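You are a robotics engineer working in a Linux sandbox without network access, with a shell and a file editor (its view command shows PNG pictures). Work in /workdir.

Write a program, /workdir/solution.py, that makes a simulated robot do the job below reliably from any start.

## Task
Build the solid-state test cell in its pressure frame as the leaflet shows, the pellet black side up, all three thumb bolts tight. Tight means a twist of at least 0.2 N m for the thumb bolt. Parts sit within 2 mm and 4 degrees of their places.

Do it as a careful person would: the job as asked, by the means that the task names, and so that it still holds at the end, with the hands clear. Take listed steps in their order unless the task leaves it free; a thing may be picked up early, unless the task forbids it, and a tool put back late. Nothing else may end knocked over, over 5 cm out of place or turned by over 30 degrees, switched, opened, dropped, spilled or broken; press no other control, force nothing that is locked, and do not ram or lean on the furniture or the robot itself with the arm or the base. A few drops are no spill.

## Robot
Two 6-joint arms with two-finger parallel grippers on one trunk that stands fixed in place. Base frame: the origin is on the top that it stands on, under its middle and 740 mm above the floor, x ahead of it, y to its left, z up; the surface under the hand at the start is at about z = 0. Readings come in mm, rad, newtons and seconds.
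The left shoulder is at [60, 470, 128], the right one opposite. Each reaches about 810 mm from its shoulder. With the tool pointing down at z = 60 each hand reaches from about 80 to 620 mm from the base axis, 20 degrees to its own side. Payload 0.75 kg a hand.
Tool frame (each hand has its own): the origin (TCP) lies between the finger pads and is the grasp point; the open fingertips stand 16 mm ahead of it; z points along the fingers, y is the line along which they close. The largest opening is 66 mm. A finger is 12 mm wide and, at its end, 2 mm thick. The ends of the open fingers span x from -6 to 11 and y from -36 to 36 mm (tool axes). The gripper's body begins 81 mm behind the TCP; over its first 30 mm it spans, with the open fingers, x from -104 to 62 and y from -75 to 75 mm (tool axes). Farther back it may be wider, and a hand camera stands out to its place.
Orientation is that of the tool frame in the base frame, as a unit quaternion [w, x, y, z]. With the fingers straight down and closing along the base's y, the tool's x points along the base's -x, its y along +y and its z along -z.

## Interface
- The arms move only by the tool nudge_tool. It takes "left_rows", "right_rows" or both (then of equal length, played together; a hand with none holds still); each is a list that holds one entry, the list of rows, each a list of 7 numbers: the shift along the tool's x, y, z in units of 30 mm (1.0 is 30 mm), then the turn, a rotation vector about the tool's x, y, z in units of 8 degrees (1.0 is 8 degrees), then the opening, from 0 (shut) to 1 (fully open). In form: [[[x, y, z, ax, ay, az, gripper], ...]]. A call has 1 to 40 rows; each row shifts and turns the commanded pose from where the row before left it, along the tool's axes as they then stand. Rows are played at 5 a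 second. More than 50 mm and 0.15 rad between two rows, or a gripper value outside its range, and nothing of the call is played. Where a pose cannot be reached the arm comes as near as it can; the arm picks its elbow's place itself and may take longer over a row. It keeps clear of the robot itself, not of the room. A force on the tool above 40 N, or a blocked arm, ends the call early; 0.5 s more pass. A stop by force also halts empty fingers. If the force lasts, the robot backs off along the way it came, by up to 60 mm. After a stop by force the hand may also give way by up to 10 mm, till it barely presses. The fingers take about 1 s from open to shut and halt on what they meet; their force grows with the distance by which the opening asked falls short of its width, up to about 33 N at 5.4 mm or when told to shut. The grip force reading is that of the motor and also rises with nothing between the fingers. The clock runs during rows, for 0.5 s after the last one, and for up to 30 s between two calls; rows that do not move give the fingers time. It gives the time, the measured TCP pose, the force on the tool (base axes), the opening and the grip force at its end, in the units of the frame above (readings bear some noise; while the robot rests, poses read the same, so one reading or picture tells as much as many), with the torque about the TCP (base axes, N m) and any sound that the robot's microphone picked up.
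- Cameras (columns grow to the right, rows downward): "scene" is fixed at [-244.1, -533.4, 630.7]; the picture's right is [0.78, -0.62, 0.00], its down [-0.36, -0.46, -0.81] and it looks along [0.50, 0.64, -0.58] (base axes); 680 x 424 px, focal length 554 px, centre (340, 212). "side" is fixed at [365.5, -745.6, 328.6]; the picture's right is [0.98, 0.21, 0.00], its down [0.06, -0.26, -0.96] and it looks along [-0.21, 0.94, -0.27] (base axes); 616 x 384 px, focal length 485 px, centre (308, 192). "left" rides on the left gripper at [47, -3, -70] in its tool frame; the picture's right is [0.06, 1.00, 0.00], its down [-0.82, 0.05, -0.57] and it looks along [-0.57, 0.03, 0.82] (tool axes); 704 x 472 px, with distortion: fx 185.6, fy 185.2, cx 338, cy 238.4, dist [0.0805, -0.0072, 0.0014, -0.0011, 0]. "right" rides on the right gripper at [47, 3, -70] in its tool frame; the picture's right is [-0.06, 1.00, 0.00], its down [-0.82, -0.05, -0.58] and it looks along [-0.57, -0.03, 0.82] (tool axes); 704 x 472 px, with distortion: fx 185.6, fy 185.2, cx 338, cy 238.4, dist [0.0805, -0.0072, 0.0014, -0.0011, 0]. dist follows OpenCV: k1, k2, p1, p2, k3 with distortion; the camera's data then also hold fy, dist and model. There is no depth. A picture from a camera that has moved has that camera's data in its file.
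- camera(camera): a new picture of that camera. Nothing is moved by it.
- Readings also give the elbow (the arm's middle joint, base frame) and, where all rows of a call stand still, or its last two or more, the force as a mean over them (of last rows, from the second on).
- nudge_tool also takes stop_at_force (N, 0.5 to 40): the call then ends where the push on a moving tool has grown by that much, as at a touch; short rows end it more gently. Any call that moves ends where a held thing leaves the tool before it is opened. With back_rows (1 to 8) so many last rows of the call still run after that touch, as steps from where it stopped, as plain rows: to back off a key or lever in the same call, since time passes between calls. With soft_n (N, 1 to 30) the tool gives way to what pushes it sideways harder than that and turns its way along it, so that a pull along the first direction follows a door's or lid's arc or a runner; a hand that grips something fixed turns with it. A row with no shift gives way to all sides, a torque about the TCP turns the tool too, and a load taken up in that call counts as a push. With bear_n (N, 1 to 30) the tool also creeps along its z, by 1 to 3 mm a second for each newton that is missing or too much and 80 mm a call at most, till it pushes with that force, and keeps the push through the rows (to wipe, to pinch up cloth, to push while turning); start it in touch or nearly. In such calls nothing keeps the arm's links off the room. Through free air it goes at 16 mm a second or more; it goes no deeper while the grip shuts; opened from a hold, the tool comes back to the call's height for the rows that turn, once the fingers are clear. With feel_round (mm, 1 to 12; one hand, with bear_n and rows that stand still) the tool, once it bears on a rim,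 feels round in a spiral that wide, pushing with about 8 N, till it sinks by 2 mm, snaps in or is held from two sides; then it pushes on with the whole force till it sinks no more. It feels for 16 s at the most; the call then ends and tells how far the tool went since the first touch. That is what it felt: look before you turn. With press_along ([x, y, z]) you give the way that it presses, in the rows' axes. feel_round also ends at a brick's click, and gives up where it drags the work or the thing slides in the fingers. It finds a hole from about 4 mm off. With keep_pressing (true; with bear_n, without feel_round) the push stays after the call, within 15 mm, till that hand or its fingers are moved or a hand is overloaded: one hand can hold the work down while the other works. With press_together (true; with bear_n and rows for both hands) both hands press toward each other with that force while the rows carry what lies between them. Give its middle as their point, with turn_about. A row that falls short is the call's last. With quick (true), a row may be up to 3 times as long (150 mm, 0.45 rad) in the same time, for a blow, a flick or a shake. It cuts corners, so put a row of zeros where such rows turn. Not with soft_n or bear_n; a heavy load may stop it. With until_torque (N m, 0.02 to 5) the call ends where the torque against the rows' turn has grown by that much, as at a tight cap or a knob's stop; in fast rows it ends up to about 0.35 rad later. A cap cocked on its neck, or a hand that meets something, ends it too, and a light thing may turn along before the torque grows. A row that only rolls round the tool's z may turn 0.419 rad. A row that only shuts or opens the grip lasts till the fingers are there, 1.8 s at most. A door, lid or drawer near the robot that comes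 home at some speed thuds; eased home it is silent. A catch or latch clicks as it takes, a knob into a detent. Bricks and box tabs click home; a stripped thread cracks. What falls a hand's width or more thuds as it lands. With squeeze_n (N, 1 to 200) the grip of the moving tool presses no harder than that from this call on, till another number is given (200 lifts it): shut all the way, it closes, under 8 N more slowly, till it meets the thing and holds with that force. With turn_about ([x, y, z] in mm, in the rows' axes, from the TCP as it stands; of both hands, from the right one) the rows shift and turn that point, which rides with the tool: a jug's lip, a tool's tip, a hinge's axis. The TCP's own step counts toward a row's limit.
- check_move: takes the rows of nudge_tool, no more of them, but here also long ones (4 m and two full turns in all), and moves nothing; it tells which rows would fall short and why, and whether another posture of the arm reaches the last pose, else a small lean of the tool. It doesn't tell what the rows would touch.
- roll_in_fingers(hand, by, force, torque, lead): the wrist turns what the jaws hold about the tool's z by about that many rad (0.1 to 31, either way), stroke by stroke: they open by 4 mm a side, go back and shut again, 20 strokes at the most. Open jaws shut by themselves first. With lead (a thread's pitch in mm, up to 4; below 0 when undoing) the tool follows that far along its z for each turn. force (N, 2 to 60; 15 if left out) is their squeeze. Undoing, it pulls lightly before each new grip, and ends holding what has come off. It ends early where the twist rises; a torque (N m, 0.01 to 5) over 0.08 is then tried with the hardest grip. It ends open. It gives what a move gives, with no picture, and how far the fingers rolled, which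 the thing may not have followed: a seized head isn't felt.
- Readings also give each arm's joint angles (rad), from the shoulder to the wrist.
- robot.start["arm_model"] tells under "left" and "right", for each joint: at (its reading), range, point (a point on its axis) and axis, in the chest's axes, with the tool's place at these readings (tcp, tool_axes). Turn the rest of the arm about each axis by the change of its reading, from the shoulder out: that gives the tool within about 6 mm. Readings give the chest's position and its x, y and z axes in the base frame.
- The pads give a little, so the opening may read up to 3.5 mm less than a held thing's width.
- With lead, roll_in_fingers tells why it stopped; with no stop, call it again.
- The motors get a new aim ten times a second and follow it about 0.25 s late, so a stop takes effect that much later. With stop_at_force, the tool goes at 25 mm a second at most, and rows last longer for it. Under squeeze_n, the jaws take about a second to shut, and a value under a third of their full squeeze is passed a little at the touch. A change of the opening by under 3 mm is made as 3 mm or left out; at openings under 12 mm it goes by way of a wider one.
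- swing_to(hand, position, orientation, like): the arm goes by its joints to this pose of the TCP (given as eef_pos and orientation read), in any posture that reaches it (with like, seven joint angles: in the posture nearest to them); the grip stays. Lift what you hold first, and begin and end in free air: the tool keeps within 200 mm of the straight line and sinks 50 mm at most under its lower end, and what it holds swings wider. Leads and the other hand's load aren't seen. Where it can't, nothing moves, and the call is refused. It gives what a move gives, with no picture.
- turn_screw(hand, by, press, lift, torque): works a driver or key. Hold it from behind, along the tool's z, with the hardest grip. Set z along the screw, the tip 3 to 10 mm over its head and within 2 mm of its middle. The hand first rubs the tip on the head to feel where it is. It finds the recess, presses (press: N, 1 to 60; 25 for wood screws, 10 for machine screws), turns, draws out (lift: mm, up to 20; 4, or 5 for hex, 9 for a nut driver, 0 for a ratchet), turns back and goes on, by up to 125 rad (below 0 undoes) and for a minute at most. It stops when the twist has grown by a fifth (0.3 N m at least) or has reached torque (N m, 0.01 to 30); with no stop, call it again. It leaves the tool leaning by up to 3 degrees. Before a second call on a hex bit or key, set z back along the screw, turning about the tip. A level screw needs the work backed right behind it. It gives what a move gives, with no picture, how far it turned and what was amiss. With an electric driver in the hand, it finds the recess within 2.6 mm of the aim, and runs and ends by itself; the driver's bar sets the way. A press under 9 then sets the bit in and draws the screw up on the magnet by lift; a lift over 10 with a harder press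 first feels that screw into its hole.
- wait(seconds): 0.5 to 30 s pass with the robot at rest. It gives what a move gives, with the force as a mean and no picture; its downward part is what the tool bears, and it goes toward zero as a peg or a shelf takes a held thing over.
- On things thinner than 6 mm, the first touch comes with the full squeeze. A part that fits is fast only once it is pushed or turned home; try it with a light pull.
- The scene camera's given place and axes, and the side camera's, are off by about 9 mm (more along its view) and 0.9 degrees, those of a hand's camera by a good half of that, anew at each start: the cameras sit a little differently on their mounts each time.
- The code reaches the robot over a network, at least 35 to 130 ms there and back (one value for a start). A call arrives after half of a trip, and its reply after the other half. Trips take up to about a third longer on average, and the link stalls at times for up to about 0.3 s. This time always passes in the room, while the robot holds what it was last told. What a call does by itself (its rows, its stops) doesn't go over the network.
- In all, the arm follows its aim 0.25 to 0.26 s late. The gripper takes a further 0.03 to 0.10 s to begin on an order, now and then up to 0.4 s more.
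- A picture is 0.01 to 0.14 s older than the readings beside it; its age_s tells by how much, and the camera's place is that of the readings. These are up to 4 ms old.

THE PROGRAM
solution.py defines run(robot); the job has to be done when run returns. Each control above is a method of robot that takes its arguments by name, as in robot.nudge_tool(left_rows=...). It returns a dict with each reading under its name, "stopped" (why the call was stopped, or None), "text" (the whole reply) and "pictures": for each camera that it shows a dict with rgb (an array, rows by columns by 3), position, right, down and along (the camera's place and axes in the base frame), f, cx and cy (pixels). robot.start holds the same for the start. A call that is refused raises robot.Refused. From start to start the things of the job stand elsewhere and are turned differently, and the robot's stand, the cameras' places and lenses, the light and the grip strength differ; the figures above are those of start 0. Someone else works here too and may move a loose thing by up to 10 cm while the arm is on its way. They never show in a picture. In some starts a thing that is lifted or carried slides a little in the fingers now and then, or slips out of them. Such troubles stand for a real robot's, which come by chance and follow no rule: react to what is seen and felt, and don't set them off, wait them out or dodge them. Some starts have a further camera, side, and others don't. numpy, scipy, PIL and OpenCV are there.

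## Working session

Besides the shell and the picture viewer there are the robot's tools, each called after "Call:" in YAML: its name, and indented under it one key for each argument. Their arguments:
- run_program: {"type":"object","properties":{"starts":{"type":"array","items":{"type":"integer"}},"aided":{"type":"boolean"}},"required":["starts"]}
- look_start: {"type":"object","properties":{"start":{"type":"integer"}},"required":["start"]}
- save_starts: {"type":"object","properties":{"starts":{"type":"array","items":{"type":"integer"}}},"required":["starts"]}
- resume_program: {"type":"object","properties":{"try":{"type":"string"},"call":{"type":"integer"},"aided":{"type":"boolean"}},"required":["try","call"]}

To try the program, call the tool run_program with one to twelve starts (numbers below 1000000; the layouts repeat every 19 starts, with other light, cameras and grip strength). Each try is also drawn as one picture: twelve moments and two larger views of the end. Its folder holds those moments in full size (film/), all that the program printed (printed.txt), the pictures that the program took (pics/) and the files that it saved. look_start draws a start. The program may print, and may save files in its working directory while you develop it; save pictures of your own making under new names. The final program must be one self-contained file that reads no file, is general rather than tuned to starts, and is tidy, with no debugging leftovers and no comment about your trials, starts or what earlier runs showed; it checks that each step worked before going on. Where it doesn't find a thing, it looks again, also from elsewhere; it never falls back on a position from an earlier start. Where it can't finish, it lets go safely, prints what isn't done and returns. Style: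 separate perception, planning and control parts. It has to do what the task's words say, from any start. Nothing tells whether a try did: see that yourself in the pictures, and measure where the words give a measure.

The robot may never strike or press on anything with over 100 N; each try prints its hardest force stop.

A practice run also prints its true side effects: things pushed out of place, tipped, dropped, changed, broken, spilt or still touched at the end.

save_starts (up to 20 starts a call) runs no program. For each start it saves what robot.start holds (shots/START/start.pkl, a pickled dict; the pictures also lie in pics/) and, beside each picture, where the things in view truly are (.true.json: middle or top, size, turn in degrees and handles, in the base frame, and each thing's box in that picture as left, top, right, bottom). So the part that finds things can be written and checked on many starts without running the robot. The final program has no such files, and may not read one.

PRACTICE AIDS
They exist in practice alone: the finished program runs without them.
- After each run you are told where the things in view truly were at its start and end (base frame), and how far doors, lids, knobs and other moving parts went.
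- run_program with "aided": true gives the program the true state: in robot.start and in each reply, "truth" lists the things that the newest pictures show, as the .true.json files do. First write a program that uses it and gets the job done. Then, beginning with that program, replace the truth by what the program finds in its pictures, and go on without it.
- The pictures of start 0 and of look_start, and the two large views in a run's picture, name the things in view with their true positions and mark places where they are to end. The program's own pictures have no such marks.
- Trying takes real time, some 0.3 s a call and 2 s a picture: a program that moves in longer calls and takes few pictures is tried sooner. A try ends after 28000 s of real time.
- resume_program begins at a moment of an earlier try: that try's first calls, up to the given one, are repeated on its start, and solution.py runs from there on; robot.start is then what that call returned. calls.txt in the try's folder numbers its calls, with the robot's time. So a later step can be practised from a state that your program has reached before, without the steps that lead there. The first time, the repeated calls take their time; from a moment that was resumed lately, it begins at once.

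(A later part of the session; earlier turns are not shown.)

```bash
cd /workdir; cat src/70_planning.py src/75_transfers.py
```

```text
# =====================================================================
# Planning: clearances, grips and routes
# =====================================================================

PINCH = np.array([2.8, 0.0, 12.0])          # the point of the tool that lies on a held part's axis
OPEN = 66.0


class Hull:
    def __init__(self, corners):
        self.corners = np.array(corners, float)
        self.planes = np.unique(ConvexHull(self.corners).equations.round(3), axis=0)

    def distance(self, points):
        return float((points @ self.planes[:, :3].T + self.planes[:, 3]).max(axis=1).min(initial=200.0))


def box(xs, ys, zs):
    return Hull([(x, y, z) for x in xs for y in ys for z in zs])


FINGER = Hull(np.vstack([FINGER_HULL, [[-27.0, 10.0, -48.0], [27.0, 10.0, -48.0]]]))
HAND = [box((-28, 28), (-75, 75), (-100, -72)), box((-32, 32), (-45, 45), (-230, -100)),
        box((-104, 0), (-25, 25), (-150, -81))]
HAND_CORNERS = np.vstack([hull.corners for hull in HAND])


def finger_clearance(tool, opening, cloud):
    local = tool.local(cloud)
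    local[:, 1] = np.abs(local[:, 1]) - opening / 2
    return FINGER.distance(local[(np.abs(local) < 110).all(axis=1)])


def arm_clearance(kinematics, tool, cloud):
    """Of the gripper's body and the forearm, from the cloud and from the table."""
    elbow, wrist, _, _ = kinematics.chain(kinematics.inverse(tool))
    share = np.clip((cloud - wrist) @ (elbow - wrist) / kinematics.fore ** 2, 0, 1)
    forearm = np.linalg.norm(cloud - wrist - share[:, None] * (elbow - wrist), axis=1).min() - 45.0
    local = tool.local(cloud)
    local = local[(np.abs(local - [-35, 0, -150]) < [130, 135, 140]).all(axis=1)]
    return min([forearm, tool.apply(HAND_CORNERS)[:, 2].min()] + [hull.distance(local) for hull in HAND])


class Hold:
    """A part in the fingers, with its pose in the tool's frame."""

    def __init__(self, thing, pose, support, taken_at):
        self.thing, self.kind, self.pose = thing, thing.kind, pose
        self.support, self.taken_at = support, taken_at

    def clearance(self, tool, cloud):
        part, shape = tool @ self.pose, self.kind.shape
        local = part.local(cloud)
        beside = np.hypot(local[:, 0], local[:, 1]) - shape.radius
        return min(part.p[2], np.maximum(beside, np.maximum(-local[:, 2], local[:, 2] - shape.height)).min())


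def yaw_and_lean(tool):
    yaw = np.arctan2(-tool.R[0, 1], tool.R[1, 1])
    return yaw, np.arctan2(tool.R[:, 2] @ heading(yaw), -tool.R[2, 2])


def pinching(point, yaw, lean):
    """The tool's pose with its pinch at a point."""
    axes = tool_axes(yaw, lean)
    return Pose(point - axes @ PINCH, axes)


def gripping(kind, place, yaw, lean):
    """The tool's pose when it holds a part that stands at a place."""
    return pinching(place + UP * (kind.tips + 4.0 * np.cos(lean) + 4.5 * abs(np.sin(lean))), yaw, lean)


def straight(a, b, step=6.0):
    """Poses along the straight way from a to b, without a itself."""
    change = a.change_to(b)
    count = int(max(np.linalg.norm(change[:3]), 200 * np.linalg.norm(change[3:])) / step) + 1
    return [a.varied(change * (i + 1) / count) for i in range(count)]


class Planner:
    """Plans for one arm. A stance is the wrist's bearing, reach and height, and the tool's twist and lean."""

    def __init__(self, calibration, world):
        self.calibration, self.kinematics, self.world = calibration, calibration.kinematics, world

    def reaches(self, tool, margin=0.0):
        return self.kinematics.allows(self.calibration.angles_for(tool), margin)

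    def bearing(self, point):
        return np.arctan2(*(point - self.kinematics.shoulder)[1::-1])

    def stance(self, tool):
        wrist = tool.p - self.kinematics.hand * tool.R[:, 2]
        yaw, lean = yaw_and_lean(tool)
        bearing = self.bearing(wrist)
        return np.array([bearing, apart(wrist, self.kinematics.shoulder), wrist[2], wrap(yaw - bearing), lean])

    def tool_at(self, stance):
        bearing, reach, height, twist, lean = stance
        axes = tool_axes(bearing + twist, lean)
        wrist = at_height(self.kinematics.shoulder + reach * heading(bearing), height)
        return Pose(wrist + self.kinematics.hand * axes[:, 2], axes)

    def clearance(self, tool, opening, cloud, hold=None):
        least = min(finger_clearance(tool, opening, cloud), arm_clearance(self.kinematics, tool, cloud), tool.p[2] - 16)
        return least if hold is None else min(least, hold.clearance(tool, cloud))

    def raised(self, tool, height):
        """The stance with the TCP at least at this height, drawn in as far as the arm's length demands."""
        stance = self.stance(tool.shifted(UP * max(0.0, height - tool.p[2])))
        rise = stance[2] - self.kinematics.shoulder[2]
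        stance[1] = min(stance[1], np.sqrt(max(596.0 ** 2 - rise ** 2, 200.0 ** 2)))
        return stance

    def leg(self, a, b):
        count = int(np.abs((b - a) * [550, 1, 1, 130, 220]).max() / 12) + 1
        return [self.tool_at(a + (b - a) * (i + 1) / count) for i in range(count)]

    def route(self, start, goal, opening, hold=None):
        """Legs (lists of tool poses) from start to goal that keep clear of everything, or None."""
        cloud = self.world.cloud([] if hold is None else [hold.thing])
        ends = [(tool, min(self.clearance(tool, opening, cloud, hold), 18.0) - 1.0) for tool in (start, goal)]

        def clear(tool):
            needed = min([18.0] + [own + 0.15 * max(0.0, apart(tool.p, end.p) - 15) for end, own in ends])
            return self.reaches(tool, -0.02) and self.clearance(tool, opening, cloud, hold) >= needed

        first, last = self.stance(start), self.stance(goal)
        for ways in self.detours(start, goal):
            stances = [first] + ways + [last]
            legs = [self.leg(a, b) for a, b in zip(stances, stances[1:]) if np.abs(a - b).max() > 1e-3]
            if all(clear(tool) for leg in legs for tool in leg):
                return legs
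        return None

    def detours(self, start, goal):
        yield []
        low = max(start.p[2], goal.p[2])
        heights = [low] + [height for height in range(60, 340, 30) if height > low + 10]
        for height in heights:
            yield [self.raised(start, height), self.raised(goal, height)]
        for height in heights[len(heights) // 2:]:
            a, b = self.raised(start, height), self.raised(goal, height)
            for reach in (330.0, 230.0):
                yield [a, np.r_[a[0], reach, height + 200, a[3], 0.0], np.r_[b[0], reach, height + 200, b[3], 0.0], b]

    def grips(self, kind, place, leans, rise, opening, cloud, yaws=None):
        """Ways (cost, yaw, lean) to hold a part at a place and to come there from rise mm above, the best first."""
        found, facing = [], self.bearing(place)
        near = cloud[np.linalg.norm(cloud[:, :2] - place[:2], axis=1) < 450]
        for lean in leans:
            for yaw in facing + np.arange(-165, 180, 15) * DEG if yaws is None else yaws:
                tool = gripping(kind, place, yaw, lean)
                above = tool.shifted(UP * rise)
                if not (self.reaches(tool, 0.012) and self.reaches(above, 0.012)):
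                    continue
                fingers = finger_clearance(tool, opening, near)
                rest = min(arm_clearance(self.kinematics, pose, near) for pose in (tool, above))
                if fingers > 2.0 and rest > 5.0:
                    cost = (3.0 * abs(lean) + 0.15 * abs(wrap(yaw - facing)) + 0.1 * max(0.0, 10 - fingers)
                            + 0.04 * max(0.0, 30 - rest) + self.strain(above))
                    found.append((cost, yaw, lean))
        return sorted(found)

    def strain(self, tool):
        """Grows near the ends of the arm's reach and turn."""
        a = self.calibration.angles_for(tool)
        to_limit = min(a[0] - self.kinematics.low[0], self.kinematics.high[0] - a[0])
        return 2.0 * max(0.0, 0.75 - a[2]) + 8.0 * max(0.0, 0.04 - to_limit)

    def viewpoints(self, point, distance, count, opening, hold=None):
        """Tool poses, well apart, from which the camera has a point in its free view."""
        cloud, found = self.world.cloud([] if hold is None else [hold.thing]), []
        sight = self.calibration.mount.p + distance * np.array([-0.12, 0.0, 1.0])
        for lean in np.array([0, 20, 35, 50]) * DEG:
            for twist in np.array([0, 75, -75, 35, -35, 110, -110, 150, -150]) * DEG:
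                axes = tool_axes(self.bearing(point) + twist, lean)
                tool = Pose(point - axes @ sight, axes)
                if (len(found) < count and all(abs(wrap(twist - other)) > 60 * DEG for other, _ in found)
                        and self.reaches(tool, 0.03) and self.clearance(tool, opening, cloud, hold) > 25):
                    found.append((twist, tool))
        return [tool for _, tool in sorted(found, key=lambda view: view[0])]

    def base_views(self):
        """Tool poses round the base, in postures that differ enough to tell the joints' errors apart."""
        base, cloud, views = self.world.base.p, self.world.cloud(), []
        for twist, lean, height in ((70, 0, 130), (120, 15, 90), (40, -20, 110), (-20, 30, 70), (-40, 0, 100),
                                    (-70, 0, 60), (-120, 15, 150)):
            yaw, lean = self.bearing(base) + twist * DEG, lean * DEG
            stance = self.stance(pinching(base + UP * height + heading(yaw) * (20 - height * np.tan(lean)), yaw, lean))
            stance[0] = np.clip(stance[0], self.kinematics.low[0] + 0.06, self.kinematics.high[0] - 0.06)
            low = self.tool_at(stance)
            tools = (self.tool_at(self.raised(low, low.p[2] + up) * [1, 0.98, 1, 1, 1]) for up in range(0, 150, 20))
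            views += list(islice((t for t in tools if self.reaches(t, 0.03) and self.clearance(t, OPEN, cloud) > 30), 1))
        return views

    def overview(self, round_):
        """Tool poses high over this arm's half of the table; each round has other ones."""
        side, shift = np.sign(self.kinematics.shoulder[1]), np.array([-30.0, 30.0, 10.0, 25.0, 0.0]) * [0, 1, -0.7][round_]
        views = np.array([(280, 130, 235, -10, 35), (300, 170, 220, 0, 0), (190, 160, 220, -10, 0),
                          (110, 190, 220, -135, 20), (140, 270, 220, -170, 0), (110, 330, 220, -185, 28),
                          (210, 420, 220, 10, 0), (340, 420, 220, 0, 12), (340, 290, 240, 0, 30)]) + shift
        tools = [Pose([x, side * y, z], tool_axes(side * yaw * DEG, lean * DEG)) for x, y, z, yaw, lean in views]
        return [tool for tool in tools if self.reaches(tool, 0.02)]

    @property
    def parking(self):
        return self.tool_at(np.array([0.2 * np.sign(self.kinematics.shoulder[1]), 230.0, 470.0, 0.0, 0.0]))


@dataclass
class Transfer:
    """One arm takes a part with one yaw and sets it down at a place with another, at the same lean."""

    cost: float
    arm: object
    thing: Thing
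    lean: float
    take_yaw: float
    put_yaw: float
    place: Pose


LEANS = np.array([0, 4, -4, 8, -8, 12, -12, 16, -16, 20, -20, 25, 30, 35, 40, 45, 50, 55, 60, 64, 68, 72, 76]) * DEG
HOVER = 18.0


def fitting_leans(kind):
    """The leans with which the fingers can put a part into the frame."""
    most = {PELLET: 8, RING: 12, PLATE: 25, SLEEVE: 50, BOLT: 50}.get(kind.shape, 25)
    return LEANS[np.abs(LEANS) < (most + 0.5) * DEG]


def spread(kind):
    """The opening with which the fingers go round a part."""
    return min(kind.width + 16.0, OPEN)


def lift_off(kind):
    """How far the hand rises to get its fingers off a part, or the part out of its holder."""
    return max(kind.shape.height - kind.tips + 14.0, 35.0)


def carrying(tool, hold, place):
    """The pose nearest to the tool's own with which the held part stands upright at a place."""
    part = tool @ hold.pose
    axes = rotation(np.cross(part.R[:, 2], UP)) @ tool.R
    if hold.kind is Kinds.plate and place.p[2] > BASE_TOP:
        axes = rot_z(wrap(place.yaw - part.yaw, 120 * DEG)) @ axes
    return Pose(place.p - axes @ hold.pose.p, axes)


def plan_transfer(arms, world, thing, place, leans):
    """The best way to carry a part to a place in the frame or on the table, or None."""
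    kind, best, in_frame = thing.kind, None, place.p[2] > 1.0
    rise = max(kind.entry - kind.seat + HOVER if in_frame else HOVER, kind.shape.height - kind.tips + 10.0)
    around_part = world.cloud([thing] + [t for t in world.things if t.fitted and apart(t.pose.p, thing.pose.p) < 5])
    around_place = world.cloud([thing] + [t for t in world.things if t.fitted and apart(t.pose.p, place.p) < 5])
    at = at_height(place.p, kind.release if in_frame else 0.0)
    for lean in leans:
        if best is not None and best.cost < 6.0 * abs(lean):
            break
        for arm in arms:
            takes = arm.planner.grips(kind, thing.pose.p, [lean], lift_off(kind), spread(kind), around_part)
            for take_cost, take_yaw, _ in takes if kind is Kinds.plate else takes[:1]:
                yaws = None
                if kind is Kinds.plate and in_frame:
                    yaws = take_yaw + place.yaw - thing.pose.yaw + np.array([0, 120, 240]) * DEG
                for put_cost, put_yaw, _ in arm.planner.grips(kind, at, [lean], rise, spread(kind), around_place, yaws)[:1]:
                    if best is None or take_cost + put_cost < best.cost:
                        best = Transfer(take_cost + put_cost, arm, thing, lean, take_yaw, put_yaw, place)
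    return best


def plan_fetch(arms, world, thing, place):
    """A way to carry a part to a free spot on the table from which it can go on to its place, or None."""
    kind, cloud = thing.kind, world.cloud([thing])
    if kind is Kinds.bolt or not any(arm.planner.grips(kind, thing.pose.p, LEANS, 35.0, spread(kind), cloud) for arm in arms):
        return None
    spots = [np.array([x, y, 0.0]) for x in range(130, 425, 25) for y in range(-400, 401, 25)]
    spots = [spot for spot in spots if np.linalg.norm(cloud[:, :2] - spot[:2], axis=1).min() > kind.shape.radius + 35
             and apart(spot, thing.pose.p) > 30]
    for spot in sorted(spots, key=lambda spot: apart(spot, thing.pose.p) + 0.3 * apart(spot, place.p)):
        before, thing.pose = thing.pose, Pose(spot, thing.pose.R)
        onward = plan_transfer(arms, world, thing, place, fitting_leans(kind)[:7])
        thing.pose = before
        fetch = onward and plan_transfer(arms, world, thing, Pose(spot), LEANS)
        if fetch:
            return fetch
    return None


HUB = np.array([0.0, 0.0, 12.0])            # the point of the tool that lies on a turned bolt's axis
BOLT_TIGHT = 9.5                            # height of a tight bolt's tip


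@dataclass
class Strokes:
    """An arm turns a bolt's head from the first yaw down to the last, again and again."""

    arm: object
    bolt: Thing
    lean: float
    first: float
    last: float

    def tool(self, yaw):
        axes = tool_axes(yaw, self.lean)
        height = BOLT_TIGHT + Kinds.bolt.tips + 4.0 * np.cos(self.lean) + 4.5 * np.sin(self.lean)
        return Pose(at_height(self.bolt.pose.p, height) - axes @ HUB, axes)

    def arc(self, start, end):
        return [self.tool(yaw) for yaw in np.linspace(start, end, int(abs(end - start) / 0.125) + 2)[1:]]


def plan_strokes(arms, world, bolt):
    """The widest strokes, with the least lean, that an arm has room for; or None."""
    cloud, twists = world.cloud([bolt]), np.arange(-160, 161, 10) * DEG
    for lean in np.array([0, 8, 15, 20, 25, 30, 35]) * DEG:
        found = []
        for arm in arms:
            planner, probe = arm.planner, Strokes(arm, bolt, lean, 0.0, 0.0)
            yaws = planner.bearing(bolt.pose.p) + twists
            room = [planner.reaches(tool, 0.02) and planner.reaches(tool.shifted(UP * 25), 0.02)
                    and arm_clearance(arm.kinematics, tool, cloud) > 12 and finger_clearance(tool, 38.0, cloud) > 1.5
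                    for tool in map(probe.tool, yaws)]
            for count in range(10, 20 if lean == 0 else 15):
                for i in range(len(yaws) - count + 1):
                    if all(room[i:i + count]):
                        middle = yaws[i:i + count].mean()
                        cost = 10 * planner.strain(probe.tool(middle)) + 0.3 * abs(middle - yaws.mean()) - count
                        found.append((cost, Strokes(arm, bolt, lean, yaws[i + count - 1], yaws[i])))
        if found:
            return min(found, key=lambda option: option[0])[1]
    return None
```

```bash
cd /workdir; cat src/80_control.py src/85_scout.py
```

```text
# =====================================================================
# Control: moving the soft arms
# =====================================================================

class Link:
    """The robot and its latest readings."""

    def __init__(self, robot):
        self.robot, self.readings = robot, robot.start

    def call(self, name, **arguments):
        try:
            reply = getattr(self.robot, name)(**arguments)
        except self.robot.Refused as refusal:
            raise Trouble("%s was refused: %s" % (name, refusal))
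        if "left_eef_pos" in reply:
            self.readings = reply
        return reply


class Arm:
    """Each joint rests anywhere within a friction band about its aim, so the aim is set off to make up for it."""

    SAG = np.array([0.0, -1.88, -1.8, -9.0, -7.0, 0.0]) * TICK          # per N m of the arm's weight
    BAND = np.array([2.8, 2.2, 4.4, 0.6, 0.2, 2.2]) * TICK
    LEARNING = np.array([0.4, 0.4, 0.4, 0.2, 0.2, 0.3])
    STUCK = np.array([1.5, 0.9, 1.3, 0.0, 0.0, 3.0]) * TICK               # a joint this near is left alone

    def __init__(self, link, side, world):
        self.link, self.side, start = link, side, link.readings
        self.kinematics = Kinematics(start["arm_model"][side], np.array(start["chest position"]))
        mount = self.kinematics.forward(self.angles).inverse() @ camera_pose(start["pictures"][side])
        self.calibration = Calibration(self.kinematics, mount)
        self.planner = Planner(self.calibration, world)
        world.robot.append((ARM_FOOT, Pose(at_height(self.kinematics.shoulder, 0.0))))
        self.aimed, self.bias = self.angles, np.zeros(6)
        self.grip, self.hold = OPEN, None

    def reading(self, name):
        return self.link.readings[self.side + "_" + name]

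    @property
    def angles(self):
        """The joint readings, refined by the finer reading of the TCP."""
        a = np.array(self.reading("joint angles"))[JOINTS] * self.kinematics.signs
        tcp = self.kinematics.forward(a).p
        slopes = self.kinematics.jacobian(a, tcp)[:3]
        return a + slopes.T @ np.linalg.solve(slopes @ slopes.T + 400.0 ** 2 * np.eye(3), self.reading("eef_pos") - tcp)

    @property
    def tool(self):
        return self.calibration.tool(self.angles)

    @property
    def opening(self):
        return self.reading("opening")

    def look(self):
        data = self.link.call("camera", camera=self.side)["pictures"][self.side]
        picture = Picture(data, self.angles, self.tool, self.calibration.mount, self.opening)
        picture.mask_fingers()
        return picture

    def aim(self, goal, way):
        """The aim that brings the joints to goal when they come the given way (-1 to 1 each)."""
        weight = self.kinematics.weight_torque(goal)
        band = self.BAND + [0.0, 0.8 * TICK * abs(weight[1]), 0.0, 0.0, 0.0, 0.0]
        aim = goal + self.SAG * weight + band * way + self.bias
        aim[0] = np.clip(aim[0], self.kinematics.low[0], self.kinematics.high[0])
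        return aim

    def joints_for(self, tool):
        goal = self.calibration.angles_for(tool)
        if goal is None:
            raise Trouble("a pose is out of the %s arm's reach" % self.side)
        return goal

    def swing(self, aim):
        pose = self.kinematics.forward(aim)
        reply = self.link.call("swing_to", hand=self.side, position=pose.p.tolist(),
                               orientation=np.roll(Rotation.from_matrix(pose.R).as_quat(), 1).tolist(),
                               like=np.insert(aim * self.kinematics.signs, 2, 0.0).tolist())
        self.aimed = aim
        self.check(reply)

    def play(self, aims, **options):
        for first in range(0, len(aims), 40):
            rows, pose = [], self.kinematics.forward(self.aimed)
            for aim in aims[first:first + 40]:
                step = pose.inverse() @ self.kinematics.forward(aim)
                rows.append(np.r_[step.p / 30, rotation_vector(step.R) / (8 * DEG), self.grip / OPEN].tolist())
                pose, self.aimed = pose @ step, aim
            self.check(self.link.call("nudge_tool", **{self.side + "_rows": [rows]}, **options))

    def check(self, reply):
        if reply["stopped"] or "out of reach" in reply["text"]:
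            self.aimed = self.aim(self.angles, 0.0)
            raise Trouble("the %s arm was stopped: %s" % (self.side, reply["stopped"] or "out of reach"))

    def paced(self, path, speed):
        """Joint angles for each row along a path of joint angles, starting and ending gently."""
        poses = [self.kinematics.forward(a) for a in path]
        changes = np.array([a.change_to(b) for a, b in zip(poses, poses[1:])])
        lengths = np.max([np.linalg.norm(changes[:, :3], axis=1), 250 * np.linalg.norm(changes[:, 3:], axis=1),
                          250 * np.abs(np.diff(path, axis=0)).max(axis=1)], axis=0)
        marks = np.r_[0.0, np.cumsum(lengths + 1e-6)]
        steps = np.ones(1) * speed / 5 * 0.35
        while steps.sum() < marks[-1]:
            count = np.arange(len(steps) + 1)
            steps = speed / 5 * np.minimum(0.35 * (1 + np.minimum(count, count[::-1])), 1.0)
        places = np.cumsum(steps) / steps.sum() * marks[-1]
        return np.array([np.interp(places, marks, joint) for joint in np.transpose(path)]).T

    def follow(self, legs, speed):
        """Along legs of tool poses, at speed mm a second."""
        goals = [self.angles]
        for leg in legs:
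            goals += list(self.paced([goals[-1]] + [self.joints_for(tool) for tool in leg], speed))
        aims = [self.aim(goal, np.clip((goal - before) / TICK, -1, 1)) for before, goal in zip(goals, goals[1:])]
        self.play(aims)
        self.swing(aims[-1])

    def travel(self, goal):
        legs = self.planner.route(self.tool, goal, self.opening, self.hold)
        if legs is None:
            raise Trouble("no clear way for the %s arm" % self.side)
        if legs:
            self.follow(legs, 150.0 if self.hold is None else 120.0)

    def glide(self, goal, speed=50.0):
        self.follow([straight(self.tool, goal)], speed)

    def rise(self, height):
        """Straight up, as far as the arm reaches."""
        way = list(takewhile(lambda tool: self.planner.reaches(tool, -0.05), straight(self.tool, self.tool.shifted(UP * height), 3.0)))
        if way:
            self.follow([way], 50.0)

    def relax(self):
        """Stops pressing on whatever the hand touches."""
        self.swing(self.aim(self.angles, 0.0))

    def step(self, tool, point=PINCH, press=0.0, learn=True):
        """One short move that brings a point of the tool to where that pose has it, pressing down with press N.

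        The wrist, which has little friction, makes up for the joints that are left alone."""
        goal, now = self.joints_for(tool), self.angles
        slopes = self.kinematics.jacobian(goal, tool.apply(point))[:3]
        way = np.sign(goal - now) * (np.abs(goal - now) > self.STUCK)
        left = (goal - now) * (way == 0)
        goal -= left
        wrist = slopes[:, 3:5]
        goal[3:5] += np.linalg.solve(wrist.T @ wrist + 40.0 ** 2 * np.eye(2), wrist.T @ (slopes @ left))
        torque = -1e-3 * press * slopes[2]
        if press:
            way[1:3] = np.sign(torque[1:3])
        self.swing(self.aim(goal, way) - self.SAG * torque)
        if learn:
            self.bias += self.LEARNING * np.abs(way) * np.clip(goal - self.angles, -4 * TICK, 4 * TICK)

    def miss(self, tool, point):
        return self.tool.apply(point) - tool.apply(point)

    def settle(self, tool, tolerance, point=PINCH, tries=7):
        """Corrects until the given point of the tool is where that pose has it."""
        for _ in range(tries):
            miss = self.miss(tool, point)
            if np.hypot(miss[0], miss[1]) < tolerance and abs(miss[2]) < max(0.7, tolerance):
                return
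            if np.linalg.norm(miss) > 12.0:
                raise Trouble("the %s hand is held back by something" % self.side)
            self.step(tool, point)

    def lower(self, tool, point, press, stride=1.3):
        """Down to a pose in short steps, or until something bears press N. Returns the height that is left."""
        pressing = 0.0
        while True:
            height = self.miss(tool, point)[2]
            if height < 0.4 or pressing > press:
                return height
            drop = min(stride, height) if not pressing else 0.3
            self.step(tool.shifted(UP * (height - drop)), point, pressing, learn=False)
            sunk = height - self.miss(tool, point)[2]
            pressing = pressing + 1.5 if sunk < 0.45 else max(0.0, pressing - 1.5 * sunk)

    def set_fingers(self, opening, squeeze=200.0):
        self.grip = float(np.clip(opening, 0.0, OPEN))
        self.play([self.aimed] * (2 if self.grip else 6), squeeze_n=squeeze)

    @property
    def gripped(self):
        """The fingers stand as wide as the held part."""
        return self.hold is not None and -4.0 < self.opening - self.hold.kind.width < 1.5

    def turn(self, way, torque):
        """Along tool poses about an upright axis. True if a twist of this many N m ended it."""
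        goals = [self.joints_for(tool) for tool in way]
        aims = [self.aim(goal, np.clip((goal - before) / TICK, -1, 1)) for before, goal in zip([self.angles] + goals, goals)]
        try:
            self.play(aims, until_torque=torque)
        except Trouble:
            if "torque" not in (self.link.readings["stopped"] or ""):
                raise
            return True
        return False


# =====================================================================
# Control: looking for things
# =====================================================================

SURE = 0.5          # a search has found its thing from this support on


def make_room(arms, working=None):
    """Parks every arm but the working one."""
    for arm in arms:
        if arm is not working and np.linalg.norm(arm.tool.p - arm.planner.parking.p) > 60:
            arm.travel(arm.planner.parking)


class Scout:
    """Moves the hand cameras about, and keeps the world and the arms' calibrations up to date."""

    def __init__(self, arms, world):
        self.arms, self.world, self.taken = arms, world, []

    def visit(self, arm, tools):
        make_room(self.arms, arm)
        if arm.hold is None and arm.grip < OPEN:
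            arm.set_fingers(OPEN)
        pictures = []
        for tool in tools:
            if arm.planner.route(arm.tool, tool, arm.opening, arm.hold) is not None:
                arm.travel(tool)
                pictures.append(arm.look())
        return pictures

    def survey(self):
        """Finds everything on the table, and the arms' errors."""
        for arm in self.arms:
            self.see_fingers(arm)
        for round_ in range(3):
            for arm in self.arms:
                self.taken += [(arm.calibration, picture) for picture in self.visit(arm, arm.planner.overview(round_))]
            self.take_stock()
            if len(self.world.things) == len(LEAFLET_STEPS) and LEAFLET in self.world.fixtures:
                break
        if self.world.base is None or RACK not in self.world.fixtures:
            raise Trouble("the frame's base or the rack can't be found")
        for arm in reversed(self.arms):
            self.taken += [(arm.calibration, picture) for picture in self.visit(arm, arm.planner.base_views())]
        self.calibrate(8.0, 3.0)
        for thing in self.world.things:
            self.confirm(self.pictures, thing)

    @property
    def pictures(self):
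        return [picture for _, picture in self.taken]

    def see_fingers(self, arm):
        for opening in (40.0, OPEN):
            arm.set_fingers(opening)
            picture = arm.look()
            fit = find_fingertips(picture)
            if fit.support > 0.6:
                arm.calibration.note_fingers(picture, fit)
        calibrate([arm.calibration], Pose(CENTRE))

    def calibrate(self, *searches):
        """Sights the base anew in all pictures, ever more narrowly, and fits the arms' errors to that."""
        for reach in searches:
            for arm in self.arms:
                arm.calibration.base_sightings = []
            blockers = self.world.blockers(self.world.base.p, [BASE])
            for calibration, picture in self.taken:
                fit = fit_pose(picture, BASE, self.world.base, [0.6 * reach] * 3 + [0.015 + 0.0015 * reach] * 3, reach, blockers)
                if fit.support > 0.7 and fit.support * fit.points > 60:
                    calibration.note_base(picture, fit)
            self.solve()

    def solve(self):
        self.world.move_base(calibrate([arm.calibration for arm in self.arms], self.world.base))
        for calibration, picture in self.taken:
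            picture.tool, picture.mount = calibration.tool(picture.angles), calibration.mount
            picture.mask_fingers()

    def take_stock(self):
        world, pictures = self.world, self.pictures
        if world.base is None:
            for picture, fit in spot_base(pictures):
                self.taken[pictures.index(picture)][0].note_base(picture, fit)
                world.move_base(fit.pose)
            if world.base is None:
                return
            self.solve()
        self.calibrate(35.0, 15.0, 5.0)
        world.move_base(orient(pictures, world.base, 90 * DEG, [(SOCKET, place) for place in BOLT_PLACES]))
        for holder, contents in CONTENTS.items():
            fit = Fit(None) if holder in world.fixtures else search(pictures, holder, TABLE, world.solids())
            if fit.support > SURE:
                pose = orient(pictures, fit.pose, 180 * DEG, [(kind.shape, place) for kind, place in contents])
                world.fixtures[holder] = pose
                world.things += [Thing(kind, pose @ Pose(place), holder) for kind, place in contents]
        fit = search_leaflet(pictures, world.solids([LEAFLET]))
        if fit.support > SURE:
            world.fixtures[LEAFLET] = fit.pose
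        for kind in LOOSE:
            if not any(thing.kind is kind for thing in world.things):
                fit = search(pictures, kind.shape, TABLE, world.solids())
                if fit.support > SURE:
                    world.things.append(Thing(kind, fit.pose))

    def confirm(self, pictures, thing):
        fit = recognise(pictures, thing.kind.shape, thing.pose, self.world.solids([thing]))
        if fit.support > SURE:
            thing.pose = fit.pose
        return fit.support > SURE

    def look_round(self, point, distance, count):
        """Pictures of the place round a point, by the arm that has the better views."""
        arms = [arm for arm in self.arms if arm.hold is not None] or self.arms
        views = [(arm, arm.planner.viewpoints(point, distance, count, OPEN, arm.hold)) for arm in arms]
        arm, tools = max(views, key=lambda view: len(view[1]) - apart(view[0].tool.p, point) / 1000)
        return self.visit(arm, tools)

    def search_rounds(self, point):
        """Ever more pictures and wider regions round a point."""
        pictures = self.look_round(at_height(point, 20.0), 230.0, 3)
        yield pictures, around(point, 150.0)
        for round_ in range(2):
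            for arm in self.arms:
                pictures = pictures + self.visit(arm, arm.planner.overview(round_))
            yield pictures, TABLE

    def find_base(self):
        world = self.world
        for pictures, region in self.search_rounds(world.base.p):
            fit = search(pictures, BASE, region, world.solids([BASE] + [thing for thing in world.things if thing.fitted]))
            if fit.support > SURE:
                world.move_base(Pose(fit.pose.p, rot_z(world.base.yaw + wrap(fit.pose.yaw - world.base.yaw, 90 * DEG))))
                return
        raise Trouble("the base can't be found again")

    def find(self, thing):
        """Looks for a part that was moved or has fallen."""
        for pictures, region in self.search_rounds(thing.pose.p):
            if thing.holder is not None:
                self.follow_holder(pictures, thing.holder, region)
            if self.confirm(pictures, thing) or self.find_upright(pictures, thing, region):
                return
        raise Trouble("the %s can't be found standing upright" % thing.kind.name)

    def follow_holder(self, pictures, holder, region):
        world, before = self.world, self.world.fixtures[holder]
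        fit = search(pictures, holder, region, world.solids([holder] + [t for t in world.things if t.holder is holder]))
        if fit.support > SURE and apart(fit.pose.p, before.p) > 5.0:
            world.move_holder(holder, Pose(fit.pose.p, rot_z(before.yaw + wrap(fit.pose.yaw - before.yaw, 180 * DEG))))

    def find_upright(self, pictures, thing, region):
        solids = self.world.solids([thing])
        floors = {0.0} | {float(round(pose.p[2] + shape.height)) for shape, pose in solids if isinstance(shape, Slab)
                          or apart(pose.p, self.world.base.p) < 5}
        fit = best_of(search(pictures, thing.kind.shape, region, solids, floor) for floor in floors)
        if fit.support > SURE:
            thing.pose, thing.holder = fit.pose, None
        return fit.support > SURE
```

```bash
cd /workdir; cat src/90_job.py; cat dev/trace.py
```

```text
# =====================================================================
# Control: handling the parts
# =====================================================================

SEEKING = [(0.0, 0.0), (0.0, 0.0), (0.8, 0.0), (-0.8, 0.0), (0.0, 0.8), (0.0, -0.8), (0.0, 0.0)]


class Fitter:
    """Takes parts and puts them down, watching each move with the hand's camera."""

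    def __init__(self, scout):
        self.scout, self.arms, self.world = scout, scout.arms, scout.world

    def sight(self, arm, thing, reach):
        picture = arm.look()
        fit = see_loose(picture, thing, self.world, reach)
        if fit.support < 0.4 or (reach > 5 and LOOKS[thing.kind.shape].likeness([picture], fit.pose) < 0.15):
            raise Missing(thing)
        thing.pose = fit.pose
        return fit

    def take(self, transfer):
        arm, thing, kind = transfer.arm, transfer.thing, transfer.thing.kind

        def grip(height=0.0):
            return gripping(kind, thing.pose.p + UP * height, transfer.take_yaw, transfer.lean)

        self.scout.visit(arm, [])
        arm.travel(grip(lift_off(kind)))
        self.sight(arm, thing, 15.0 if thing.holder is None else 8.0)
        arm.set_fingers(spread(kind))
        arm.follow([straight(arm.tool, grip(lift_off(kind))), straight(grip(lift_off(kind)), grip(2.0))], 50.0)
        arm.settle(grip(0.5), 1.0)
        self.sight(arm, thing, 3.0)
        arm.settle(grip(), 0.6)
        arm.set_fingers(0.0, kind.squeeze)
        support = self.sight(arm, thing, 3.0).support
        arm.hold = Hold(thing, arm.tool.inverse() @ thing.pose, support, arm.tool)
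        if not arm.gripped:
            arm.hold = None
            raise Missing(thing)
        arm.rise(lift_off(kind))

    def watch_hold(self, arm):
        """A picture, in which the held part is measured anew."""
        if not arm.gripped:
            raise Trouble("the %s has left the fingers" % arm.hold.kind.name)
        picture = arm.look()
        fit = see_held(picture, arm.hold, self.world)
        if fit.support > 0.45:
            arm.hold.pose = picture.tool.inverse() @ fit.pose
        return picture

    def watch_frame(self, picture, hold=None):
        """The base as this picture has it."""
        base = see_base(picture, self.world, hold)
        if base is not None:
            self.world.move_base(base)
        return base or self.world.base

    def aim_point(self, picture, hold, spot):
        """Where in this picture the held part has to enter the frame."""
        kind, base = hold.kind, self.watch_frame(picture, hold)
        for mate in self.world.fitted(kind.mate):
            fit = see_fitted(picture, mate, base, self.world, hold, 0.6)
            if fit.support > 0.55 and fit.points > 20:
                mate.fitted = settled(base.inverse() @ fit.pose, mate.fitted.p[2])
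            spot = mate.fitted.apply(spot)
        return base @ Pose(at_height(spot, kind.entry))

    def insert(self, transfer, spot):
        arm, kind, hold = transfer.arm, transfer.thing.kind, transfer.arm.hold
        over = self.world.base @ Pose(at_height(spot, kind.entry + HOVER))
        arm.travel(gripping(kind, over.p, transfer.put_yaw, transfer.lean))
        arm.settle(carrying(arm.tool, hold, over), 1.2, hold.pose.p, 3)
        picture = self.watch_hold(arm)
        for offset in SEEKING:
            entry = self.aim_point(picture, hold, spot)
            self.feed(arm, carrying(arm.tool, hold, entry.shifted(np.r_[offset, 0.0])), kind.entry - kind.release)
            picture = self.watch_hold(arm)
            if (picture.tool @ hold.pose).p[2] - entry.p[2] + kind.entry < kind.engaged:
                break
        else:
            raise Trouble("the %s won't go in" % kind.name)
        self.let_go(arm)
        transfer.thing.fitted = Pose(at_height(self.world.base.local(entry.p), kind.seat))
        self.world.move_base(self.world.base)
        self.check_seat(arm, transfer.thing, spot)

    def feed(self, arm, tool, depth):
        """From just above a pose down by depth, or until the held part meets something."""
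        point, press = arm.hold.pose.p, min(5.0, arm.hold.kind.squeeze / 2 + 1.0)
        arm.glide(tool.shifted(UP * 3.0), 30.0)
        arm.settle(tool.shifted(UP * 2.0), 0.4, point)
        if depth > 14.0:
            mouth = 8.0 if depth < 40.0 else 18.0
            if arm.lower(tool.shifted(-UP * mouth), point, press) > 2.0:
                return
            if depth > 40.0:
                arm.glide(tool.shifted(-UP * (depth - 10.0)), 30.0)
            if arm.lower(tool.shifted(-UP * (depth - 4.0)), point, press, 2.5) > 2.0:
                return
        arm.lower(tool.shifted(-UP * (depth + 2.5)), point, press)

    def let_go(self, arm):
        thing, kind = arm.hold.thing, arm.hold.kind
        arm.relax()
        thing.pose, thing.holder = settled(arm.tool @ arm.hold.pose), None
        arm.set_fingers(kind.width + (4.0 if kind is Kinds.pellet else 10.0))
        arm.hold = None
        arm.rise(lift_off(kind))
        arm.set_fingers(OPEN)

    def check_seat(self, arm, thing, spot):
        if self.seated(arm.look(), thing, spot):
            return
        if not any(self.seated(picture, thing, spot) for picture in self.scout.look_round(thing.pose.p, 170.0, 2)):
            thing.fitted = None
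            raise Missing(thing)

    def seated(self, picture, thing, spot):
        base = self.watch_frame(picture)
        if thing.kind is Kinds.pellet:
            return True
        fit = see_fitted(picture, thing, base, self.world, slack=2.0)
        found = base.inverse() @ fit.pose
        if fit.support < 0.45 or apart(found.p, spot) > 2.8 or found.tilt > 4 * DEG:
            return False
        thing.fitted = settled(found, thing.kind.seat)
        return True

    def set_down(self, arm, place, yaw, lean, depth=0.0):
        """Puts the held part down outside the frame, where it sinks by depth into a holder."""
        hold, entry = arm.hold, place.shifted(UP * depth)
        arm.travel(gripping(hold.kind, entry.p + UP * HOVER, yaw, lean))
        self.watch_hold(arm)
        self.feed(arm, carrying(arm.tool, hold, entry), depth)
        self.let_go(arm)
        hold.thing.pose = settled(hold.thing.pose, place.p[2])

    def put_back(self, arm):
        thing, holder = arm.hold.thing, arm.hold.thing.holder
        over_frame = BASE.distance(self.world.base.local((arm.tool @ arm.hold.pose).p)[None, :2])[0] < 0
        arm.rise(max(thing.kind.entry + HOVER - (arm.tool @ arm.hold.pose).p[2], 5.0) if over_frame else 15.0)
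        depth = max(RACK.height - thing.pose.p[2], 0.0) if holder is RACK else 0.0
        self.set_down(arm, thing.pose, *yaw_and_lean(arm.hold.taken_at), depth)
        thing.holder = holder


class Turner:
    """Runs a bolt down stroke by stroke, then tightens it."""

    SNUG, TIGHT = 0.12, 0.36        # N m; the reading holds some friction beside the bolt's 0.2

    def __init__(self, fitter, strokes):
        self.fitter, self.world = fitter, fitter.world
        self.strokes, self.arm, self.bolt = strokes, strokes.arm, strokes.bolt

    def tighten(self):
        arm, strokes = self.arm, self.strokes
        self.fitter.scout.visit(arm, [])
        arm.travel(strokes.tool(strokes.first).shifted(UP * 25))
        self.watch()
        arm.set_fingers(38.0)
        arm.glide(strokes.tool(strokes.first).shifted(UP * 1.5))
        for count in range(int(60.0 / (strokes.first - strokes.last))):
            self.take_hold(10.0, watch=count % 4 == 0)
            snug = arm.turn(strokes.arc(strokes.first, strokes.last), self.SNUG)
            self.go_back()
            if snug and self.torque_up():
                break
        else:
            raise Trouble("a thumb bolt turns but doesn't get tight")
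        arm.set_fingers(44.0)
        arm.rise(25.0)
        arm.set_fingers(OPEN)
        if self.watch() > BOLT_TIGHT + 2.5:
            raise Trouble("a thumb bolt is tight before it is down")

    def watch(self):
        """Measures the bolt's head anew; returns the height of its tip."""
        picture = self.arm.look()
        base = self.fitter.watch_frame(picture)
        fit = fit_pose(picture, BOLT, self.bolt.pose, [1.0, 1.0, 2.5, 0.002, 0.002, 0.001], 4.0,
                       self.world.blockers(self.bolt.pose.p, [self.bolt]))
        if fit.support > 0.5:
            self.bolt.pose = fit.pose
            self.bolt.fitted = Pose(at_height(self.bolt.fitted.p, base.local(fit.pose.p)[2]))
        return self.bolt.fitted.p[2]

    def take_hold(self, squeeze, watch):
        arm, strokes = self.arm, self.strokes
        if watch:
            self.watch()
        arm.settle(strokes.tool(strokes.first), 0.8, HUB, 4)
        arm.set_fingers(0.0, squeeze)
        if not -4.0 < arm.opening - Kinds.bolt.width < 1.5:
            raise Trouble("the fingers have missed a thumb bolt's head")

    def go_back(self):
        arm, strokes = self.arm, self.strokes
        arm.set_fingers(36.0)
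        if strokes.lean:
            yaw = strokes.first + wrap(yaw_and_lean(arm.tool)[0] - strokes.first)
            arm.follow([strokes.arc(yaw, strokes.first)], 170.0)
        else:
            arm.step(strokes.tool(strokes.first), HUB, learn=False)

    def torque_up(self):
        """Turns on in short steps with a hard grip. True once the twist is high enough."""
        arm, strokes, yaw, twist = self.arm, self.strokes, self.strokes.first, 0.0
        self.take_hold(25.0, watch=True)
        while twist < self.TIGHT and yaw > strokes.first - 0.9:
            yaw -= 0.02 if twist > 0.15 else 0.04
            arm.step(strokes.tool(yaw), HUB, learn=False)
            twist = arm.reading("moment")[2]
        arm.relax()
        if twist < self.TIGHT:
            self.go_back()
        return twist >= self.TIGHT


# =====================================================================
# The job
# =====================================================================

class Job:
    TRIES = 7

    def __init__(self, robot):
        self.world, link = World(), Link(robot)
        self.arms = [Arm(link, side, self.world) for side in ("left", "right")]
        self.scout = Scout(self.arms, self.world)
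        self.fitter = Fitter(self.scout)
        self.to_fit, self.to_tighten = list(LEAFLET_STEPS), len(BOLT_PLACES)

    def build(self):
        self.scout.survey()
        self.put_far_places_first()
        while self.to_fit:
            self.persist(self.fit, *self.to_fit[0])
            print("fitted:", self.to_fit.pop(0)[0].name)
        for bolt in self.world.fitted(BOLT):
            self.persist(self.tighten, bolt)
            self.to_tighten -= 1
            print("tight: thumb bolt")
        make_room(self.arms)

    def put_far_places_first(self):
        """The places farthest from the rack get the first choice of sleeves and bolts."""
        rack, kinds = self.world.base.local(self.world.fixtures[RACK].p), [kind for kind, _ in self.to_fit]
        self.to_fit.sort(key=lambda step: (kinds.index(step[0]), -apart(step[1], rack)))

    def persist(self, step, *arguments):
        """Repeats a step, setting things right in between, until it tells that it is done."""
        trouble = None
        for _ in range(self.TRIES):
            try:
                if trouble is not None:
                    trouble, last = None, trouble
                    self.recover(last)
                if step(*arguments):
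                    return
            except Trouble as new:
                trouble = new
                print("trouble:", trouble)
        raise trouble or Trouble("a step doesn't come to an end")

    def fit(self, kind, spot):
        """Fits a part, or first brings it to where it is easier to take. True once it is fitted."""
        world, place = self.world, self.world.base @ Pose(at_height(spot, kind.seat))
        things = [thing for thing in world.things if thing.kind is kind and thing.fitted is None]
        if not things:
            raise Trouble("no %s was found" % kind.name)
        plans = [plan_transfer(self.arms, world, thing, place, fitting_leans(kind)) for thing in things]
        transfer = min(filter(None, plans), key=lambda plan: plan.cost, default=None)
        if transfer is None:
            fetch = plan_fetch(self.arms, world, things[0], place)
            if fetch is not None:
                self.fitter.take(fetch)
                self.fitter.set_down(fetch.arm, fetch.place, fetch.put_yaw, fetch.lean)
                return False
            transfer = plan_transfer(self.arms, world, things[0], place, LEANS[LEANS < 46 * DEG])
        if transfer is None:
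            raise Trouble("no arm can bring the %s to its place" % kind.name)
        self.fitter.take(transfer)
        self.fitter.insert(transfer, spot)
        return True

    def tighten(self, bolt):
        strokes = plan_strokes(self.arms, self.world, bolt)
        if strokes is None:
            raise Trouble("no arm has room to turn a thumb bolt")
        Turner(self.fitter, strokes).tighten()
        return True

    def recover(self, trouble):
        lost = self.free_hands()
        if isinstance(trouble, Missing):
            lost = trouble.what
        if lost is BASE:
            self.scout.find_base()
        elif lost is not None:
            self.scout.find(lost)

    def free_hands(self):
        """Puts back what the hands hold and lifts them clear. Returns a part that has slipped out, if any."""
        lost = None
        for arm in self.arms:
            arm.relax()
            if arm.gripped:
                self.fitter.put_back(arm)
            elif arm.hold is not None:
                lost = arm.hold.thing
                lost.pose, arm.hold = settled(arm.tool @ arm.hold.pose, lost.pose.p[2]), None
            if arm.tool.p[2] < 190.0:
                arm.set_fingers(min(arm.opening + 10.0, OPEN))
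                arm.rise(35.0)
        return lost

    def give_up(self, trouble):
        try:
            self.free_hands()
            make_room(self.arms)
        except Trouble as further:
            print("trouble:", further)
        undone = ["fit the " + kind.name for kind, _ in self.to_fit] + ["tighten a thumb bolt"] * self.to_tighten
        print("Stopped because %s. Not done: %s." % (trouble, ", ".join(undone) or "clear the hands"))


def run(robot):
    job = Job(robot)
    try:
        job.build()
    except Trouble as trouble:
        job.give_up(trouble)


import pickle,sys,traceback
LOG,MOVES=[],[]; NOTES=open('notes.txt','w'); JOB=[]
def fmt(x): return np.round(x,2).tolist() if isinstance(x,(np.ndarray,float)) else x
def note(*a): print('%4d'%JOB[0].arms[0].link.readings['time_s'],*map(fmt,a),flush=True,file=NOTES)
def hook(owner,name,after=None,before=None):
    f=owner[name] if isinstance(owner,dict) else getattr(owner,name)
    def g(*a,**k):
        b=before and before(*a,**k); r=f(*a,**k)
        if after: after(r,b,*a,**k)
        return r
    owner.__setitem__(name,g) if isinstance(owner,dict) else setattr(owner,name,g)
def logged_look(p,_,arm):
    w=JOB[0].world; fr=sys._getframe(2); tag=fr.f_code.co_name+'<'+fr.f_back.f_code.co_name
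    LOG.append(dict(n=len(LOG)+1,tag=tag,side=arm.side,angles=p.angles,tool=(p.tool.p,p.tool.R),mount=(p.mount.p,p.mount.R),opening=p.opening,lens=(p.focal,p.centre,p.distortion),
        base=w.base and (w.base.p,w.base.R),things=[(t.kind.name,t.pose.p,t.pose.R,t.fitted is not None) for t in w.things],fixtures=[(v.p,v.R) for v in w.fixtures.values()],
        hold=arm.hold and (arm.hold.kind.name,arm.hold.pose.p,arm.hold.pose.R),t=arm.link.readings['time_s'],step=JOB[0].to_fit[0][0].name if JOB[0].to_fit else 'tighten'))
G=globals(); N=lambda:'#%d'%len(LOG)
hook(Arm,'look',logged_look)
for n in('swing','play'): hook(Arm,n,lambda r,b,arm,aim,n=n,**k:MOVES.append((n,arm.side,b[0],arm.aimed,b[1],arm.angles,arm.link.readings['time_s'],arm.hold and arm.hold.kind.name,arm.bias.copy(),arm.reading('moment'),arm.reading('force'),arm.calibration.values.copy())),lambda arm,*a,**k:(arm.aimed,arm.angles))
hook(Arm,'check',None,lambda arm,r:r['stopped'] and note('STOP',r['stopped'][:170]))
hook(Link,'call',lambda r,b,link,name,**k:[note('SOUND',l) for l in r['text'].split('\n') if 'sound' in l.lower() or 'hear' in l.lower()])
hook(Scout,'take_stock',lambda r,b,s:note('stock',len(s.world.things),len(s.world.fixtures),[len(a.calibration.base_sightings) for a in s.arms]))
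hook(Scout,'survey',lambda r,b,s:note('survey',s.world.base.p,s.world.base.yaw/DEG,[len(a.calibration.base_sightings) for a in s.arms],[fmt(a.calibration.values[:6]/DEG) for a in s.arms]))
hook(Scout,'find',lambda r,b,s,t:note('found',t.kind.name,t.pose.p,'from',b),lambda s,t:t.pose.p)
hook(G,'search',lambda r,b,p,shape,*a,**k:note('  search',round(shape.radius),shape.height,r.support,r.pose and r.pose.p))
hook(G,'see_loose',lambda r,b,p,t,w,s:note('  loose',N(),r.pose.p-t.pose.p,r.support,r.points,tint([p],r.pose.apply(LOOKS[t.kind.shape].probe)) if s>5 else ''))
hook(G,'see_held',lambda r,b,p,h,w:note('  held',N(),p.tool.R.T@(p.tool@h.pose).change_to(r.pose)[:3],p.tool.R.T@(p.tool@h.pose).change_to(r.pose)[3:]/DEG,r.support,r.points,'z',r.pose.p[2]))
hook(G,'see_base',lambda r,b,p,w,*a:note('  base',N(),r and np.r_[w.base.change_to(r.pose if hasattr(r,'pose') else r)[:3],wrap(r.yaw-w.base.yaw)/DEG]))
hook(G,'see_fitted',lambda r,b,p,t,base,*a,**k:note('  fitted',t.kind.name,base.local(r.pose.p),r.pose.tilt/DEG,r.support,r.points))
hook(Fitter,'take',lambda r,b,f,t:note('  hold',t.arm.hold.pose.p,t.arm.opening,t.arm.reading('finger_force')),lambda f,t:note('TAKE',t.thing.kind.name,t.arm.side,round(t.lean/DEG),t.thing.pose.p,'to',t.place.p))
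def fed(r,b,f,arm,tool,depth):
    pt=arm.hold.pose.p; D=[arm.calibration.tool(m[5]).apply(pt)-tool.apply(pt) for m in MOVES[b:] if m[0]=='swing']
    note('  feed',round(depth,1),' '.join('%.1f(%.1f,%.1f)'%(d[2],d[0],d[1]) for d in D))
hook(Fitter,'feed',fed,lambda *a:len(MOVES))
hook(Turner,'tighten',None,lambda t:note('TIGHTEN',t.arm.side,t.strokes.lean/DEG,(t.strokes.first-t.strokes.last)/DEG))
hook(Turner,'watch',lambda r,b,t:note('  bolt',N(),r))
hook(Arm,'turn',lambda r,b,arm,way,tq:note('  turn',r,round(wrap(yaw_and_lean(arm.tool)[0]-yaw_and_lean(way[-1])[0])/DEG),arm.reading('moment'),arm.miss(way[-1],HUB),arm.opening))
hook(Turner,'torque_up',lambda r,b,t:note('  torque',r,' '.join('%.1f:%.2f'%(wrap(yaw_and_lean(t.arm.calibration.tool(m[5]))[0]-t.strokes.first)/DEG,m[9][2]) for m in MOVES[b:] if m[0]=='swing')),lambda t:len(MOVES))
hook(Job,'recover',None,lambda j,t:note('RECOVER',t))
hook(Job,'give_up',None,lambda j,t:note('GIVE UP',t))
hook(Job,'__init__',lambda r,b,j,robot:JOB.append(j))
def print(*a,_p=print,**k):
    if 'file' in k or not str(a[0]).startswith(('fitted','tight')): _p(*a,**k)
_run=run
def run(robot):
    try: _run(robot); note('END')
    finally: pickle.dump((LOG,MOVES),open('log.pkl','wb'))
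```

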